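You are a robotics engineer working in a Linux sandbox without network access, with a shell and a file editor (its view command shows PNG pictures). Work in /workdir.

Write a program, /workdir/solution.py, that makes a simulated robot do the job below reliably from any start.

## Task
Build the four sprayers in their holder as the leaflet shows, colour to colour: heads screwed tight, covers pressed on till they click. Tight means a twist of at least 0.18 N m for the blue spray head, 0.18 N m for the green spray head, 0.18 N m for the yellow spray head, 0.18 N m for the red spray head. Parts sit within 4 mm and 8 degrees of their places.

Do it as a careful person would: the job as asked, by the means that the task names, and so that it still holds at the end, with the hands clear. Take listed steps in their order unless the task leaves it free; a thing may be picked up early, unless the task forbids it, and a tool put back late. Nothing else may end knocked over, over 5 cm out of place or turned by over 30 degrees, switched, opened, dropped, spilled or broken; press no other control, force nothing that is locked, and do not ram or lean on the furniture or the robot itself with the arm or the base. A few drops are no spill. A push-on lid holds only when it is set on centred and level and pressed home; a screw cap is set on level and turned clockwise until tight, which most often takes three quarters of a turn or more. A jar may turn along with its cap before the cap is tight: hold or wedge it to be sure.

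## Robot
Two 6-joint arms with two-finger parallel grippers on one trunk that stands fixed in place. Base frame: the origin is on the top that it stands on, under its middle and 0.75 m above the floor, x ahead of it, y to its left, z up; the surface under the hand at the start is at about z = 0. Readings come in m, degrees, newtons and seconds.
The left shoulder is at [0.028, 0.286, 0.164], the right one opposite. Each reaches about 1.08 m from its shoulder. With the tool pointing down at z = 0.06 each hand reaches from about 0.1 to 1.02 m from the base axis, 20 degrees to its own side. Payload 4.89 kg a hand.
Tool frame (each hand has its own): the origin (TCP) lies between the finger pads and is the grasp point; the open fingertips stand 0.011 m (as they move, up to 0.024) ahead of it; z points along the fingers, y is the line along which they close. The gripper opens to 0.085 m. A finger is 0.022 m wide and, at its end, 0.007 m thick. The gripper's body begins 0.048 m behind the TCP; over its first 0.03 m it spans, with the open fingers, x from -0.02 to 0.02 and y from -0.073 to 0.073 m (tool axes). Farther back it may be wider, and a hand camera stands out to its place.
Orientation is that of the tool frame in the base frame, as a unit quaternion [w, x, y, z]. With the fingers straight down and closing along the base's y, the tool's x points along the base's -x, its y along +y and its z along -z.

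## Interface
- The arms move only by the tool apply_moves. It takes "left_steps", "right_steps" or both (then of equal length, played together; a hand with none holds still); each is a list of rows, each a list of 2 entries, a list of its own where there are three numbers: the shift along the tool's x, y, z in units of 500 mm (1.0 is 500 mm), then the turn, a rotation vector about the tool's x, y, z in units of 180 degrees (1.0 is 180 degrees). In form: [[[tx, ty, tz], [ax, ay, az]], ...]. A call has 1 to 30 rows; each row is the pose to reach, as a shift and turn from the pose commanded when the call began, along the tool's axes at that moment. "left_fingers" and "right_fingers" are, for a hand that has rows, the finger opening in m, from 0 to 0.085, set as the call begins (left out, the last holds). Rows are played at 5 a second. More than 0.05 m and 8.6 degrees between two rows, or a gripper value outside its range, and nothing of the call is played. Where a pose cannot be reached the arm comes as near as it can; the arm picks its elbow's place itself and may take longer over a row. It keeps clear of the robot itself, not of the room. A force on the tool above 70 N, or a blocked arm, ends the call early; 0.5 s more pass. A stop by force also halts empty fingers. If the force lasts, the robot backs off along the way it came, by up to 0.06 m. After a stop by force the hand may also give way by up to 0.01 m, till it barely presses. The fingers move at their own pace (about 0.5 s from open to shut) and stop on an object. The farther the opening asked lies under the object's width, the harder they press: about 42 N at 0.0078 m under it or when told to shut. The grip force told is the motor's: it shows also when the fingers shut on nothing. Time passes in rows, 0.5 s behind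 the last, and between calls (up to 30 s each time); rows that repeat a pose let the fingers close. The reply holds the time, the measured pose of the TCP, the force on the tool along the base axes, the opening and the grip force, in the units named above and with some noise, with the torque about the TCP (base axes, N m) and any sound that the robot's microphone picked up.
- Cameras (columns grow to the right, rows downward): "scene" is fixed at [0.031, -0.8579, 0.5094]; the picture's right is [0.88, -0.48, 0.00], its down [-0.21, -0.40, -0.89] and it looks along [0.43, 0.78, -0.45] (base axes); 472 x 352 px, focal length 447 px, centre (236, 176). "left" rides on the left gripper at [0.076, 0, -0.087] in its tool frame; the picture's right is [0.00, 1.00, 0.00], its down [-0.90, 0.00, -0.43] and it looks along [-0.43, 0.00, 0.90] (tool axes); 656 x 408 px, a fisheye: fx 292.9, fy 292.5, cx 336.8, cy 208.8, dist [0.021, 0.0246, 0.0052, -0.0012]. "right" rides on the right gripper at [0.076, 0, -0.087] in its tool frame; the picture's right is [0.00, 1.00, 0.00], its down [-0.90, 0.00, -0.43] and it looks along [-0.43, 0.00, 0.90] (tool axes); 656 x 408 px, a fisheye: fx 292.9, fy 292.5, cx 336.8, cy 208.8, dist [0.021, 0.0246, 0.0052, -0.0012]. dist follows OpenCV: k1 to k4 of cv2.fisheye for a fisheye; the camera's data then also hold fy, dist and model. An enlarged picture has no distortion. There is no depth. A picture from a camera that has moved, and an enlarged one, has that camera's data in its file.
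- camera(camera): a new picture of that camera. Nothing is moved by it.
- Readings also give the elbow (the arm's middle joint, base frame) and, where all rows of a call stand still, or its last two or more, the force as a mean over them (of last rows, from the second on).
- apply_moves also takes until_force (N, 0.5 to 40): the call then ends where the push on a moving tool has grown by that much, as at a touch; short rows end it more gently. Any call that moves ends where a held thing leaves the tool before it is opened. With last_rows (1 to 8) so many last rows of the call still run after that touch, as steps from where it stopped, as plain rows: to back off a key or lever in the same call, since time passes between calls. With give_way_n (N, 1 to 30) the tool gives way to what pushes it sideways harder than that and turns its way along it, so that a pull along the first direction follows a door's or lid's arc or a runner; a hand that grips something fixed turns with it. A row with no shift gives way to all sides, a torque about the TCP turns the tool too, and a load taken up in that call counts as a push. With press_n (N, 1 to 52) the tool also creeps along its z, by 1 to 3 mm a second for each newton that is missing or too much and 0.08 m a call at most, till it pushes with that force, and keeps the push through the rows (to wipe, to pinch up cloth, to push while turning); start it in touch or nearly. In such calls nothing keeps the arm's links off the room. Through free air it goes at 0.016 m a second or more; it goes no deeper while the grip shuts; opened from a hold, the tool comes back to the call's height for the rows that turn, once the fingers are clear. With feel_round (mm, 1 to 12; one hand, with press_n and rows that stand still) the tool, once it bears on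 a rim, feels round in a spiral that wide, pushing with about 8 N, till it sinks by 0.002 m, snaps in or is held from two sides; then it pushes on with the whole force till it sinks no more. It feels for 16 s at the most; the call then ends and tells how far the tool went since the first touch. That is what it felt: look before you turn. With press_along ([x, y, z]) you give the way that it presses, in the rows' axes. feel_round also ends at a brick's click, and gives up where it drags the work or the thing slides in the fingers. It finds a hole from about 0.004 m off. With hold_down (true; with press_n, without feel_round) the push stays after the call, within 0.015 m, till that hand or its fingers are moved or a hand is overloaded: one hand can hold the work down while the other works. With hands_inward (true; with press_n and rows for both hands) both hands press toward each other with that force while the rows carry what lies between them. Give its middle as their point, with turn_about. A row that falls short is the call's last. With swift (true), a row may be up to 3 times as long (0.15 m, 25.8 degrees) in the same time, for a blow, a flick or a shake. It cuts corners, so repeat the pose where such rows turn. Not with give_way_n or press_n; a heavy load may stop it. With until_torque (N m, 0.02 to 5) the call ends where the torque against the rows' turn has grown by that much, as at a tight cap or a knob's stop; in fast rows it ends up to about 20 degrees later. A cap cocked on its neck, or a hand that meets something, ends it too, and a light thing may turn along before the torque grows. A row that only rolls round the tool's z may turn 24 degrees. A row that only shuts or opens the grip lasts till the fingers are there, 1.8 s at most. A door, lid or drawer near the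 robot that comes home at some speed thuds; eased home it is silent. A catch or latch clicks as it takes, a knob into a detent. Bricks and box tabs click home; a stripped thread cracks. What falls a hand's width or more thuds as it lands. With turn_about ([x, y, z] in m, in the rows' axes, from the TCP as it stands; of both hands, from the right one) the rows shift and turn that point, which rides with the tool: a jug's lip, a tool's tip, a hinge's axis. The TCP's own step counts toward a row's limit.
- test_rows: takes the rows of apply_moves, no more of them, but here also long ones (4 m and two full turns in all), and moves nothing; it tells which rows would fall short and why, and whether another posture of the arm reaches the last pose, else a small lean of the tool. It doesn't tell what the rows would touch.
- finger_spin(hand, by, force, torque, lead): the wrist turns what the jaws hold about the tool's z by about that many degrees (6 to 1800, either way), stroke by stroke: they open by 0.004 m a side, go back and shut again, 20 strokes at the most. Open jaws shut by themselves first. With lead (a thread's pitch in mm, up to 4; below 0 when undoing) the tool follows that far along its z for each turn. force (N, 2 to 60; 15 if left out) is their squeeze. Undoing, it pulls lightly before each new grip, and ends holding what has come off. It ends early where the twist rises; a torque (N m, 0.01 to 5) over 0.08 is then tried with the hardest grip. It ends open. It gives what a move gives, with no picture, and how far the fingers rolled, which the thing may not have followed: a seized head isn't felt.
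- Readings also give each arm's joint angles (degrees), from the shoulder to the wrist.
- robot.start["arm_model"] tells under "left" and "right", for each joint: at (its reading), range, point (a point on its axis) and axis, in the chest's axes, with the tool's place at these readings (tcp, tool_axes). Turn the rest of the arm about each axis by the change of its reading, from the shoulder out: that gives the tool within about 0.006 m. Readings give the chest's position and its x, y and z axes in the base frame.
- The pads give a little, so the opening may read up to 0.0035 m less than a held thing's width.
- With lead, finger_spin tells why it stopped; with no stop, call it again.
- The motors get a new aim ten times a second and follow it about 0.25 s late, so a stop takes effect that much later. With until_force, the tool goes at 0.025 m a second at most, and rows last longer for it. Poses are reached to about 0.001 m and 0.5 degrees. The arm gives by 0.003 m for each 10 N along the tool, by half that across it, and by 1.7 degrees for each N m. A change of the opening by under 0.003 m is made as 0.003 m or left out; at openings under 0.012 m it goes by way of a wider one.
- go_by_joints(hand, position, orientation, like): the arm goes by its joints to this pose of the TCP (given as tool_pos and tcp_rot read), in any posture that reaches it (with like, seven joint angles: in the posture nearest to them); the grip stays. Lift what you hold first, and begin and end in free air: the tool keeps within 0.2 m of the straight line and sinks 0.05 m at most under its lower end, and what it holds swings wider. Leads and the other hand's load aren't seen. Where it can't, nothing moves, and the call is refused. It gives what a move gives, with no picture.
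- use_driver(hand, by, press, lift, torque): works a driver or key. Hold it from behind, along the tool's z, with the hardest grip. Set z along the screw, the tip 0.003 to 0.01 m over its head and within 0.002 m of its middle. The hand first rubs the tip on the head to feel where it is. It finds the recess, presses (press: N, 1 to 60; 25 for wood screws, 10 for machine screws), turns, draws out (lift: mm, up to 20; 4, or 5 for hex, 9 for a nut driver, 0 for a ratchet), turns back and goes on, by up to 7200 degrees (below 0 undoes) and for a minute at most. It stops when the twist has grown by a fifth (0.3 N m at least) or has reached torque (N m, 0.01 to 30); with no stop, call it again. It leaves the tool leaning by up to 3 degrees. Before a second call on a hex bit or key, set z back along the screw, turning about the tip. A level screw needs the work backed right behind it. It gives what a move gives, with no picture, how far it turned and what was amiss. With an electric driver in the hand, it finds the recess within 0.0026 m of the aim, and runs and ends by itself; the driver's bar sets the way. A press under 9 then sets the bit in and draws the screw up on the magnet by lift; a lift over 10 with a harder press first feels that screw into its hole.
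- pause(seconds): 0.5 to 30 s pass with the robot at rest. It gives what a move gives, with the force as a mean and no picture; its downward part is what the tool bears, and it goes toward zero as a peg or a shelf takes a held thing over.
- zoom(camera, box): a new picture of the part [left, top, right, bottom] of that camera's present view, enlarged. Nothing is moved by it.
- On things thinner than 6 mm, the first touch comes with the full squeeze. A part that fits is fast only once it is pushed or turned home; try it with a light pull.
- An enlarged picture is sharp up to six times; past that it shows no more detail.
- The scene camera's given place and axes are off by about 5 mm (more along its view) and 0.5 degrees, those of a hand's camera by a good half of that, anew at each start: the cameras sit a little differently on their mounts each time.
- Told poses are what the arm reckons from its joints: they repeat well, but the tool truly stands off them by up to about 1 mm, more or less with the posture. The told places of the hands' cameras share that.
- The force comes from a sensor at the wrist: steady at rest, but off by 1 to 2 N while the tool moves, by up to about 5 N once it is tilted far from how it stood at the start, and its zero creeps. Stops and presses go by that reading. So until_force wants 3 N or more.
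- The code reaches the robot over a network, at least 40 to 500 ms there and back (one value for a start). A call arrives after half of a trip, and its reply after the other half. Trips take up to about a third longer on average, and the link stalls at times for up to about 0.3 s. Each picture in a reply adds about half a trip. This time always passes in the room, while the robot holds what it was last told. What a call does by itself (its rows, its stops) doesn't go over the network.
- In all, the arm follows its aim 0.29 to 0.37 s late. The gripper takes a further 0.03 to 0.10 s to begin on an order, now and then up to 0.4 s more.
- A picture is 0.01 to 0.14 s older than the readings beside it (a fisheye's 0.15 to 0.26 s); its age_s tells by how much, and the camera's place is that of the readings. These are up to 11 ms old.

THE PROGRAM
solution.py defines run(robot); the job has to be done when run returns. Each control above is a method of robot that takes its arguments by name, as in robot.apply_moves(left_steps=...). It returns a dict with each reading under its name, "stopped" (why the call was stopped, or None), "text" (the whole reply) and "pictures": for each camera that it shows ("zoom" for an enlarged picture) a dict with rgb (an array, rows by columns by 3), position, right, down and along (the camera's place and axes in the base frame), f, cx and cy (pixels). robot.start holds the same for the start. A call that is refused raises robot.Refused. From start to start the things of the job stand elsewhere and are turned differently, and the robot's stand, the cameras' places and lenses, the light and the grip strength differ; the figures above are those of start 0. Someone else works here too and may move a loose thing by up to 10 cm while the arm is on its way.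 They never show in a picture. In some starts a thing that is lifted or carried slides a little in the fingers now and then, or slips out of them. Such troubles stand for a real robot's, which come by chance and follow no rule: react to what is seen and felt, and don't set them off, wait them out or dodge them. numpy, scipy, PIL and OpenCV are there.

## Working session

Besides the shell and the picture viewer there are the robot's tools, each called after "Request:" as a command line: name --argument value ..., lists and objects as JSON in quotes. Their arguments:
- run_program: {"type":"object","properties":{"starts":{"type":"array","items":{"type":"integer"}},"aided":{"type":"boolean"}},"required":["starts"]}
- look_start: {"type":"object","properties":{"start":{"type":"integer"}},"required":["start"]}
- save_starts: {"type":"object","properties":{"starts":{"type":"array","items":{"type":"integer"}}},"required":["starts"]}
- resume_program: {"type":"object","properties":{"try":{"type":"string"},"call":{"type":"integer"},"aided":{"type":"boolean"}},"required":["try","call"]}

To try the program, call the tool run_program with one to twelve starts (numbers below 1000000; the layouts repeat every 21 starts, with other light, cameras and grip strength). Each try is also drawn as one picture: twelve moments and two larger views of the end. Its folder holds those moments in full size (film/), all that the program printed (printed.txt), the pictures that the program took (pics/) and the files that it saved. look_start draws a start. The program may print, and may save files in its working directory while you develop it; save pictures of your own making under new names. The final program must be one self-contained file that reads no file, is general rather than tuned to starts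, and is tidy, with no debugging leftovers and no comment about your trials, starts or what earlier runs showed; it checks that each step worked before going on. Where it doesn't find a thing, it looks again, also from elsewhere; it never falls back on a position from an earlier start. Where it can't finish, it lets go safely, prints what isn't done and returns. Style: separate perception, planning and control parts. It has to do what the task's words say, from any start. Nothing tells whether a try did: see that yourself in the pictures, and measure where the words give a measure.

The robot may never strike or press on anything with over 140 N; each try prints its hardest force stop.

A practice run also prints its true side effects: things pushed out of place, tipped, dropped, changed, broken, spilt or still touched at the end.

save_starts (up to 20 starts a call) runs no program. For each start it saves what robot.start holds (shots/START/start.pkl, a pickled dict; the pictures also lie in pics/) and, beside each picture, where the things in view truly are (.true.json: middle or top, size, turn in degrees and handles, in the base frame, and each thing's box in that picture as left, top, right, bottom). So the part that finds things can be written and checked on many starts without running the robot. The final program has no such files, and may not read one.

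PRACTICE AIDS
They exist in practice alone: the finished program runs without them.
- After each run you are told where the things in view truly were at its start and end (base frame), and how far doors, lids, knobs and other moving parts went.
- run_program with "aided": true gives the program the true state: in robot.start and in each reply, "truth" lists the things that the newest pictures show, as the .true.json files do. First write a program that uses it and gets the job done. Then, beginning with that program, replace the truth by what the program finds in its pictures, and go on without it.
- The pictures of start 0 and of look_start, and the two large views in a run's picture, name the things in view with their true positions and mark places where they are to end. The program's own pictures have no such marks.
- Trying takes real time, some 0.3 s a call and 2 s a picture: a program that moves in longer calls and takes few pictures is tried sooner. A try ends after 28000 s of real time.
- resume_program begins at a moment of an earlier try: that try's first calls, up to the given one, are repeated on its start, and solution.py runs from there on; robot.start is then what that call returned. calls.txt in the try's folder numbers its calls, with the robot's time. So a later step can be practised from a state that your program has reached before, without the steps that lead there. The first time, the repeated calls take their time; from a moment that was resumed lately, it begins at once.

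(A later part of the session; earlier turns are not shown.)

Request:
run_program --starts '[0,4,5,6,8,10,11,12]' --aided true

```text
start 0: the program ran to its end; ended at 1790 s after 735 calls; force stops 2, the hardest at 70 N; side effects: none; picture: runs/033_start0/film.png
truly, at the start (base frame, m): blue label bottle middle [0.416, -0.16, 0.073], turned 168.0 degrees; blue neck ring middle [0.162, -0.133, 0.006], turned -53.0 degrees; dip tube middle [0.267, -0.38, 0.083], turned -90.0 degrees; green label bottle middle [0.431, 0.121, 0.073], turned 152.0 degrees; green neck ring middle [0.426, -0.293, 0.006], turned -85.0 degrees; dip tube middle [0.336, -0.38, 0.083], turned -90.0 degrees; yellow label bottle middle [0.281, -0.469, 0.073], turned 93.0 degrees; yellow neck ring middle [0.259, -0.099, 0.006], turned 171.0 degrees; dip tube middle [0.403, -0.38, 0.083], turned -90.0 degrees; red label bottle middle [0.419, -0.006, 0.073], turned 142.0 degrees; red neck ring middle [0.272, -0.209, 0.006], turned -50.0 degrees; dip tube middle [0.472, -0.381, 0.083], turned -90.0 degrees; blue spray head middle [0.358, 0.218, 0.037], turned 124.0 degrees; blue pump cover middle [0.637, 0.198, 0.008], turned 100.0 degrees; green pump cover middle [0.217, 0.287, 0.008], turned 97.0 degrees; yellow spray head middle [0.482, 0.314, 0.031], turned -84.0 degrees
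truly, at the end (base frame, m): blue label bottle middle [0.345, 0.095, 0.079], turned -91.0 degrees; blue neck ring middle [0.344, 0.094, 0.128], turned -20.0 degrees; dip tube middle [0.344, -0.236, 0.091], turned -89.0 degrees; green label bottle middle [0.345, -0.015, 0.079], turned 89.0 degrees; green neck ring middle [0.346, -0.014, 0.128], turned -24.0 degrees; dip tube middle [0.345, 0.095, 0.091], turned -30.0 degrees; yellow label bottle middle [0.345, -0.125, 0.079], turned -92.0 degrees; yellow neck ring middle [0.346, -0.124, 0.128], turned -133.0 degrees; dip tube middle [0.346, -0.015, 0.091], turned -41.0 degrees; red label bottle middle [0.344, -0.236, 0.079], turned 89.0 degrees; red neck ring middle [0.346, -0.235, 0.128], turned 21.0 degrees; dip tube middle [0.346, -0.125, 0.091], turned -55.0 degrees; blue spray head middle [0.336, 0.088, 0.163], turned -143.0 degrees; blue pump cover middle [0.342, 0.093, 0.189], turned 37.0 degrees; green spray head middle [0.336, -0.021, 0.163], turned -147.0 degrees; green pump cover middle [0.342, -0.017, 0.189], turned 33.0 degrees
Setback: the yellow spray head has slipped.
Setback: the green spray head has slipped.
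Setback: the green spray head has slipped.
All four sprayers are built.
calls 735 cpu 75

start 4: the program ran to its end; ended at 1253 s after 625 calls; force stops 1, the hardest at 70 N; side effects: none; picture: runs/033_start4/film.png
truly, at the start (base frame, m): blue label bottle middle [0.446, -0.218, 0.073], turned -88.0 degrees; blue neck ring middle [0.099, 0.035, 0.006], turned 131.0 degrees; dip tube middle [0.267, -0.33, 0.083], turned -90.0 degrees; green label bottle middle [0.46, -0.068, 0.073], turned 92.0 degrees; green neck ring middle [0.165, -0.29, 0.006], turned -61.0 degrees; dip tube middle [0.336, -0.33, 0.083], turned -90.0 degrees; yellow label bottle middle [0.352, -0.429, 0.073], turned 77.0 degrees; yellow neck ring middle [0.162, -0.222, 0.006], turned 91.0 degrees; dip tube middle [0.403, -0.33, 0.083], turned -90.0 degrees; red label bottle middle [0.566, -0.299, 0.073], turned 161.0 degrees; red neck ring middle [0.235, -0.061, 0.006], turned -123.0 degrees; dip tube middle [0.472, -0.331, 0.083], turned -90.0 degrees; blue spray head middle [0.531, 0.401, 0.029], turned 12.0 degrees; blue pump cover middle [0.252, 0.051, 0.008], turned 33.0 degrees; green spray head middle [0.185, 0.282, 0.015], turned 99.0 degrees; green pump cover middle [0.435, 0.052, 0.008], turned 88.0 degrees
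truly, at the end (base frame, m): blue label bottle middle [0.345, 0.145, 0.079], turned -92.0 degrees; blue neck ring middle [0.346, 0.144, 0.128], turned 113.0 degrees; dip tube middle [0.346, -0.186, 0.091], turned -83.0 degrees; green label bottle middle [0.345, 0.035, 0.079], turned 88.0 degrees; green neck ring middle [0.345, 0.034, 0.128], turned -28.0 degrees; dip tube middle [0.345, 0.144, 0.091], turned -54.0 degrees; yellow label bottle middle [0.345, -0.075, 0.079], turned 88.0 degrees; yellow neck ring middle [0.346, -0.075, 0.128], turned 89.0 degrees; dip tube middle [0.345, 0.035, 0.091], turned -49.0 degrees; red label bottle middle [0.345, -0.185, 0.079], turned 89.0 degrees; red neck ring middle [0.347, -0.185, 0.128], turned -124.0 degrees; dip tube middle [0.345, -0.075, 0.091], turned -62.0 degrees; blue spray head middle [0.347, 0.134, 0.163], turned -79.0 degrees; blue pump cover middle [0.346, 0.141, 0.189], turned 101.0 degrees; green spray head middle [0.336, 0.029, 0.163], turned -145.0 degrees; green pump cover middle [0.342, 0.033, 0.189], turned 35.0 degrees
Setback: the right arm finds no free way.
Setback: the right arm finds no free way.
Setback: the way to the red pump cover is no longer free.
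All four sprayers are built.
calls 625 cpu 81

start 5: the program ran to its end; ended at 1268 s after 585 calls; force stops 0; side effects: sp ring green on the floor; picture: runs/033_start5/film.png
truly, at the start (base frame, m): blue label bottle middle [0.418, -0.119, 0.073], turned -21.0 degrees; blue neck ring middle [0.211, -0.491, 0.006], turned -93.0 degrees; dip tube middle [0.267, -0.38, 0.083], turned -90.0 degrees; green label bottle middle [0.451, 0.152, 0.073], turned -67.0 degrees; green neck ring middle [0.257, -0.268, 0.006], turned -153.0 degrees; dip tube middle [0.336, -0.38, 0.083], turned -90.0 degrees; yellow label bottle middle [0.438, -0.254, 0.073], turned -163.0 degrees; yellow neck ring middle [0.255, -0.18, 0.006], turned -37.0 degrees; dip tube middle [0.403, -0.38, 0.083], turned -90.0 degrees; red label bottle middle [0.425, -0.001, 0.073], turned 69.0 degrees; red neck ring middle [0.162, -0.28, 0.006], turned 7.0 degrees; dip tube middle [0.472, -0.381, 0.083], turned -90.0 degrees; blue spray head middle [0.566, 0.218, 0.029], turned 35.0 degrees; blue pump cover middle [0.146, -0.105, 0.008], turned -175.0 degrees; green spray head middle [0.156, 0.034, 0.029], turned -37.0 degrees; yellow spray head middle [0.451, 0.284, 0.037], turned 15.0 degrees
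truly, at the end (base frame, m): blue label bottle middle [0.345, 0.095, 0.079], turned -92.0 degrees; blue neck ring middle [0.346, 0.095, 0.128], turned -56.0 degrees; dip tube middle [0.345, -0.235, 0.091], turned -99.0 degrees; green label bottle middle [0.346, -0.015, 0.079], turned -90.0 degrees; green neck ring middle [-0.922, -0.056, -0.73], turned -42.0 degrees; dip tube middle [0.336, -0.38, 0.083], turned -90.0 degrees; yellow label bottle middle [0.345, -0.125, 0.079], turned -91.0 degrees; yellow neck ring middle [0.346, -0.125, 0.128], turned 12.0 degrees; dip tube middle [0.346, 0.095, 0.091], turned -28.0 degrees; red label bottle middle [0.345, -0.235, 0.079], turned 88.0 degrees; red neck ring middle [0.344, -0.236, 0.128], turned -14.0 degrees; dip tube middle [0.345, -0.125, 0.091], turned -70.0 degrees; blue spray head middle [0.344, 0.084, 0.163], turned -94.0 degrees; blue pump cover middle [0.345, 0.091, 0.189], turned -94.0 degrees; green spray head middle [0.156, 0.034, 0.029], turned -37.0 degrees; green pump cover middle [0.039, 0.107, 0.008], turned -68.0 degrees
Setback: the green neck ring has slipped.
Leaving the green sprayer: its neck ring is nowhere to be seen.
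Not fitted: green neck ring, green dip tube, green spray head, green pump cover.
calls 585 cpu 74

start 6: the program ran to its end; ended at 1310 s after 648 calls; force stops 0; side effects: none; picture: runs/033_start6/film.png
truly, at the start (base frame, m): blue label bottle middle [0.443, -0.11, 0.073], turned -90.0 degrees; blue neck ring middle [0.229, -0.126, 0.006], turned 164.0 degrees; dip tube middle [0.267, -0.38, 0.083], turned -90.0 degrees; green label bottle middle [0.553, 0.198, 0.073], turned -87.0 degrees; green neck ring middle [0.532, -0.337, 0.006], turned 144.0 degrees; dip tube middle [0.336, -0.38, 0.083], turned -90.0 degrees; yellow label bottle middle [0.467, -0.223, 0.073], turned -117.0 degrees; yellow neck ring middle [0.169, -0.22, 0.006], turned -75.0 degrees; dip tube middle [0.403, -0.38, 0.083], turned -90.0 degrees; red label bottle middle [0.455, 0.019, 0.073], turned -108.0 degrees; red neck ring middle [0.194, -0.376, 0.006], turned -71.0 degrees; dip tube middle [0.472, -0.38, 0.083], turned -90.0 degrees; blue spray head middle [0.051, 0.097, 0.029], turned 138.0 degrees; blue pump cover middle [0.434, 0.339, 0.008], turned 143.0 degrees; green spray head middle [0.384, 0.232, 0.037], turned 109.0 degrees; green pump cover middle [0.329, 0.354, 0.008], turned 16.0 degrees
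truly, at the end (base frame, m): blue label bottle middle [0.345, 0.095, 0.079], turned -90.0 degrees; blue neck ring middle [0.345, 0.095, 0.128], turned -162.0 degrees; dip tube middle [0.078, -0.242, 0.008], turned 165.0 degrees; green label bottle middle [0.345, -0.015, 0.079], turned -91.0 degrees; green neck ring middle [0.345, -0.015, 0.128], turned 157.0 degrees; dip tube middle [0.345, -0.125, 0.091], turned -47.0 degrees; yellow label bottle middle [0.345, -0.125, 0.079], turned -92.0 degrees; yellow neck ring middle [0.346, -0.126, 0.128], turned -76.0 degrees; dip tube middle [0.345, -0.015, 0.091], turned -50.0 degrees; red label bottle middle [0.345, -0.235, 0.079], turned -91.0 degrees; red neck ring middle [0.345, -0.236, 0.128], turned -19.0 degrees; dip tube middle [0.346, -0.236, 0.091], turned -68.0 degrees; blue spray head middle [0.051, 0.097, 0.029], turned 138.0 degrees; blue pump cover middle [0.434, 0.339, 0.008], turned 143.0 degrees; green spray head middle [0.337, -0.023, 0.163], turned -132.0 degrees; green pump cover middle [0.342, -0.018, 0.189], turned 47.0 degrees
Setback: the blue bottle is no longer where it was.
Setback: the blue bottle is no longer where it was.
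Setback: the dip tube has slipped.
Leaving the blue sprayer: its dip tube is nowhere to be seen.
Not fitted: blue dip tube, blue spray head, blue pump cover.
calls 648 cpu 184

start 8: the program ran to its end; ended at 915 s after 453 calls; force stops 0; side effects: sp head green is still touched; picture: runs/033_start8/film.png
truly, at the start (base frame, m): blue label bottle middle [0.422, -0.094, 0.073], turned -40.0 degrees; blue neck ring middle [0.248, -0.396, 0.006], turned 122.0 degrees; dip tube middle [0.267, -0.33, 0.083], turned -90.0 degrees; green label bottle middle [0.401, 0.384, 0.073], turned 131.0 degrees; green neck ring middle [0.062, -0.225, 0.006], turned -25.0 degrees; dip tube middle [0.337, -0.331, 0.083], turned -91.0 degrees; yellow label bottle middle [0.433, -0.191, 0.073], turned 171.0 degrees; yellow neck ring middle [0.152, -0.119, 0.006], turned -87.0 degrees; dip tube middle [0.403, -0.33, 0.083], turned -90.0 degrees; red label bottle middle [0.454, 0.091, 0.073], turned -157.0 degrees; red neck ring middle [0.18, -0.181, 0.006], turned -93.0 degrees; dip tube middle [0.472, -0.331, 0.083], turned -90.0 degrees; blue spray head middle [0.564, 0.289, 0.029], turned -109.0 degrees; blue pump cover middle [0.232, 0.136, 0.008], turned -117.0 degrees; green spray head middle [0.183, 0.334, 0.015], turned 74.0 degrees; green pump cover middle [0.249, -0.056, 0.008], turned 171.0 degrees
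truly, at the end (base frame, m): blue label bottle middle [0.345, 0.145, 0.079], turned -91.0 degrees; blue neck ring middle [0.347, 0.144, 0.128], turned 87.0 degrees; green label bottle middle [0.345, 0.035, 0.079], turned 90.0 degrees; green neck ring middle [0.345, 0.034, 0.128], turned 29.0 degrees; dip tube middle [0.346, 0.145, 0.091], turned -67.0 degrees; yellow label bottle middle [0.345, -0.075, 0.079], turned -92.0 degrees; yellow neck ring middle [0.346, -0.075, 0.128], turned -78.0 degrees; dip tube middle [0.344, 0.034, 0.091], turned -44.0 degrees; red label bottle middle [0.345, -0.185, 0.079], turned 88.0 degrees; red neck ring middle [0.345, -0.184, 0.128], turned -77.0 degrees; dip tube middle [0.345, -0.075, 0.091], turned -51.0 degrees; blue spray head middle [0.345, 0.134, 0.163], turned -91.0 degrees; blue pump cover middle [0.232, 0.136, 0.008], turned -117.0 degrees; green spray head middle [0.182, 0.333, 0.11], turned 75.0 degrees; green pump cover middle [0.249, -0.056, 0.008], turned 171.0 degrees; yellow spray head middle [0.347, -0.086, 0.163], turned -79.0 degrees
Setback: the way to the green spray head is no longer free.
While clearing the right hand: the right arm did not arrive: it fell short.
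Setback: the fingers met something on their way to the green spray head.
Setback: the left arm did not arrive: it fell short.
While clearing the left hand: the left arm did not arrive: it fell short.
While clearing the left hand: the left arm did not arrive: it fell short.
While clearing the left hand: the left arm did not arrive: it fell short.
While clearing the left hand: the left arm did not arrive: it fell short.
Stopped: a part cannot be laid down.
While clearing the left hand: the left arm did not arrive: it fell short.
While clearing the left hand: the left arm did not arrive: it fell short.
While clearing the left hand: the left arm did not arrive: it fell short.
While clearing the left hand: the left arm did not arrive: it fell short.
Not fitted: green spray head, blue pump cover, green pump cover, yellow pump cover, red pump cover.
calls 453 cpu 68

start 10: the program ran to its end; ended at 1839 s after 951 calls; force stops 1, the hardest at 70 N; side effects: none; picture: runs/033_start10/film.png
truly, at the start (base frame, m): blue label bottle middle [0.439, -0.169, 0.073], turned 10.0 degrees; blue neck ring middle [0.107, -0.105, 0.006], turned 61.0 degrees; dip tube middle [0.267, -0.38, 0.083], turned -90.0 degrees; green label bottle middle [0.479, 0.184, 0.073], turned 162.0 degrees; green neck ring middle [0.279, -0.231, 0.006], turned 140.0 degrees; dip tube middle [0.336, -0.38, 0.083], turned -90.0 degrees; yellow label bottle middle [0.473, -0.472, 0.073], turned -132.0 degrees; yellow neck ring middle [0.27, -0.002, 0.006], turned -19.0 degrees; dip tube middle [0.403, -0.38, 0.083], turned -90.0 degrees; red label bottle middle [0.443, 0.025, 0.073], turned -128.0 degrees; red neck ring middle [0.172, 0.0, 0.006], turned -108.0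 degrees; dip tube middle [0.472, -0.381, 0.083], turned -90.0 degrees; blue spray head middle [0.103, 0.173, 0.029], turned -93.0 degrees; blue pump cover middle [0.218, -0.079, 0.008], turned 13.0 degrees; green spray head middle [0.251, 0.158, 0.029], turned -43.0 degrees; green pump cover middle [0.137, 0.076, 0.008], turned 84.0 degrees
truly, at the end (base frame, m): blue label bottle middle [0.345, 0.095, 0.079], turned -92.0 degrees; blue neck ring middle [0.345, 0.095, 0.128], turned 93.0 degrees; dip tube middle [0.346, -0.234, 0.091], turned -97.0 degrees; green label bottle middle [0.345, -0.015, 0.079], turned 88.0 degrees; green neck ring middle [0.346, -0.014, 0.128], turned 108.0 degrees; dip tube middle [0.344, -0.015, 0.091], turned -31.0 degrees; yellow label bottle middle [0.346, -0.124, 0.079], turned -90.0 degrees; yellow neck ring middle [0.346, -0.126, 0.128], turned -84.0 degrees; dip tube middle [0.345, 0.095, 0.091], turned -24.0 degrees; red label bottle middle [0.345, -0.235, 0.079], turned -91.0 degrees; red neck ring middle [0.344, -0.234, 0.128], turned -110.0 degrees; dip tube middle [0.346, -0.124, 0.091], turned -52.0 degrees; blue spray head middle [0.347, 0.085, 0.163], turned -77.0 degrees; blue pump cover middle [0.346, 0.091, 0.189], turned 103.0 degrees; green spray head middle [0.354, -0.022, 0.163], turned -39.0 degrees; green pump cover middle [0.348, -0.017, 0.189], turned 141.0 degrees
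Setback: the blue bottle does not go onto its seat.
Setback: the green neck ring is no longer where it was.
Setback: the yellow pump cover does not go onto its seat.
All four sprayers are built.
calls 951 cpu 87

start 11: the program ran to its end; ended at 1233 s after 602 calls; force stops 0; side effects: none; picture: runs/033_start11/film.png
truly, at the start (base frame, m): blue label bottle middle [0.381, -0.451, 0.073], turned -75.0 degrees; blue neck ring middle [0.201, -0.024, 0.006], turned 31.0 degrees; dip tube middle [0.217, -0.38, 0.083], turned -90.0 degrees; green label bottle middle [0.372, 0.02, 0.073], turned 173.0 degrees; green neck ring middle [0.07, -0.161, 0.006], turned 47.0 degrees; dip tube middle [0.286, -0.38, 0.083], turned -90.0 degrees; yellow label bottle middle [0.391, -0.304, 0.073], turned 31.0 degrees; yellow neck ring middle [0.076, -0.082, 0.006], turned 155.0 degrees; dip tube middle [0.353, -0.38, 0.083], turned -90.0 degrees; red label bottle middle [0.381, -0.145, 0.073], turned 115.0 degrees; red neck ring middle [0.135, -0.003, 0.006], turned 176.0 degrees; dip tube middle [0.422, -0.381, 0.083], turned -90.0 degrees; blue spray head middle [0.302, 0.364, 0.029], turned -90.0 degrees; blue pump cover middle [0.458, 0.347, 0.008], turned 90.0 degrees; green spray head middle [0.166, 0.3, 0.032], turned 159.0 degrees; green pump cover middle [0.392, 0.144, 0.008], turned 110.0 degrees
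truly, at the end (base frame, m): blue label bottle middle [0.295, 0.095, 0.079], turned 89.0 degrees; blue neck ring middle [0.296, 0.094, 0.128], turned -7.0 degrees; dip tube middle [0.295, -0.236, 0.091], turned -103.0 degrees; green label bottle middle [0.295, -0.015, 0.079], turned 89.0 degrees; green neck ring middle [0.295, -0.015, 0.128], turned 70.0 degrees; dip tube middle [0.295, -0.015, 0.091], turned -29.0 degrees; yellow label bottle middle [0.295, -0.125, 0.079], turned 88.0 degrees; yellow neck ring middle [0.295, -0.124, 0.128], turned -90.0 degrees; dip tube middle [0.295, 0.095, 0.091], turned -24.0 degrees; red label bottle middle [0.295, -0.235, 0.079], turned 88.0 degrees; red neck ring middle [0.294, -0.234, 0.128], turned -112.0 degrees; dip tube middle [0.295, -0.126, 0.091], turned -54.0 degrees; blue spray head middle [0.297, 0.084, 0.163], turned -78.0 degrees; blue pump cover middle [0.296, 0.091, 0.189], turned 102.0 degrees; green spray head middle [0.286, -0.022, 0.163], turned -144.0 degrees; green pump cover middle [0.292, -0.018, 0.189], turned 36.0 degrees
All four sprayers are built.
calls 602 cpu 80

start 12: the program ran to its end; ended at 55 s after 32 calls; force stops 0; side effects: none; picture: runs/033_start12/film.png
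truly, at the start (base frame, m): blue label bottle middle [0.204, -0.139, 0.073], turned -100.0 degrees; blue neck ring middle [0.408, -0.225, 0.006], turned 84.0 degrees; dip tube middle [0.217, -0.33, 0.083], turned -90.0 degrees; green label bottle middle [0.472, 0.238, 0.073], turned -178.0 degrees; green neck ring middle [0.206, -0.232, 0.006], turned 121.0 degrees; dip tube middle [0.286, -0.33, 0.083], turned -90.0 degrees; yellow label bottle middle [0.093, -0.191, 0.073], turned -6.0 degrees; yellow neck ring middle [0.216, -0.065, 0.006], turned -75.0 degrees; dip tube middle [0.353, -0.33, 0.083], turned -90.0 degrees; red label bottle middle [0.368, 0.106, 0.073], turned 173.0 degrees; red neck ring middle [0.12, 0.017, 0.006], turned -48.0 degrees; dip tube middle [0.422, -0.331, 0.083], turned -90.0 degrees; blue spray head middle [0.1, 0.271, 0.029], turned 81.0 degrees; blue pump cover middle [0.38, 0.172, 0.008], turned -2.0 degrees; green spray head middle [0.24, 0.435, 0.029], turned -76.0 degrees; green pump cover middle [0.029, 0.095, 0.008], turned 148.0 degrees
truly, at the end (base frame, m): blue label bottle middle [0.204, -0.139, 0.073], turned -100.0 degrees; blue neck ring middle [0.408, -0.225, 0.006], turned 84.0 degrees; dip tube middle [0.217, -0.33, 0.083], turned -90.0 degrees; green label bottle middle [0.472, 0.238, 0.073], turned -178.0 degrees; green neck ring middle [0.206, -0.232, 0.006], turned 121.0 degrees; dip tube middle [0.286, -0.33, 0.083], turned -90.0 degrees; yellow label bottle middle [0.093, -0.191, 0.073], turned -6.0 degrees; yellow neck ring middle [0.216, -0.065, 0.006], turned -75.0 degrees; dip tube middle [0.353, -0.33, 0.083], turned -90.0 degrees; red label bottle middle [0.368, 0.106, 0.073], turned 173.0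 degrees; red neck ring middle [0.12, 0.017, 0.006], turned -48.0 degrees; dip tube middle [0.422, -0.331, 0.083], turned -90.0 degrees; blue spray head middle [0.1, 0.271, 0.029], turned 81.0 degrees; blue pump cover middle [0.38, 0.172, 0.008], turned -2.0 degrees; green spray head middle [0.24, 0.435, 0.029], turned -76.0 degrees; green pump cover middle [0.029, 0.095, 0.008], turned 148.0 degrees
Stopped: the left arm finds no free way.
Not fitted: blue bottle, green bottle, yellow bottle, red bottle, blue neck ring, green neck ring, yellow neck ring, red neck ring, blue dip tube, green dip tube, yellow dip tube, red dip tube, blue spray head, green spray head, yellow spray head, red spray head, blue pump cover, green pump cover, yellow pump cover, red pump cover.
calls 32 cpu 4
```

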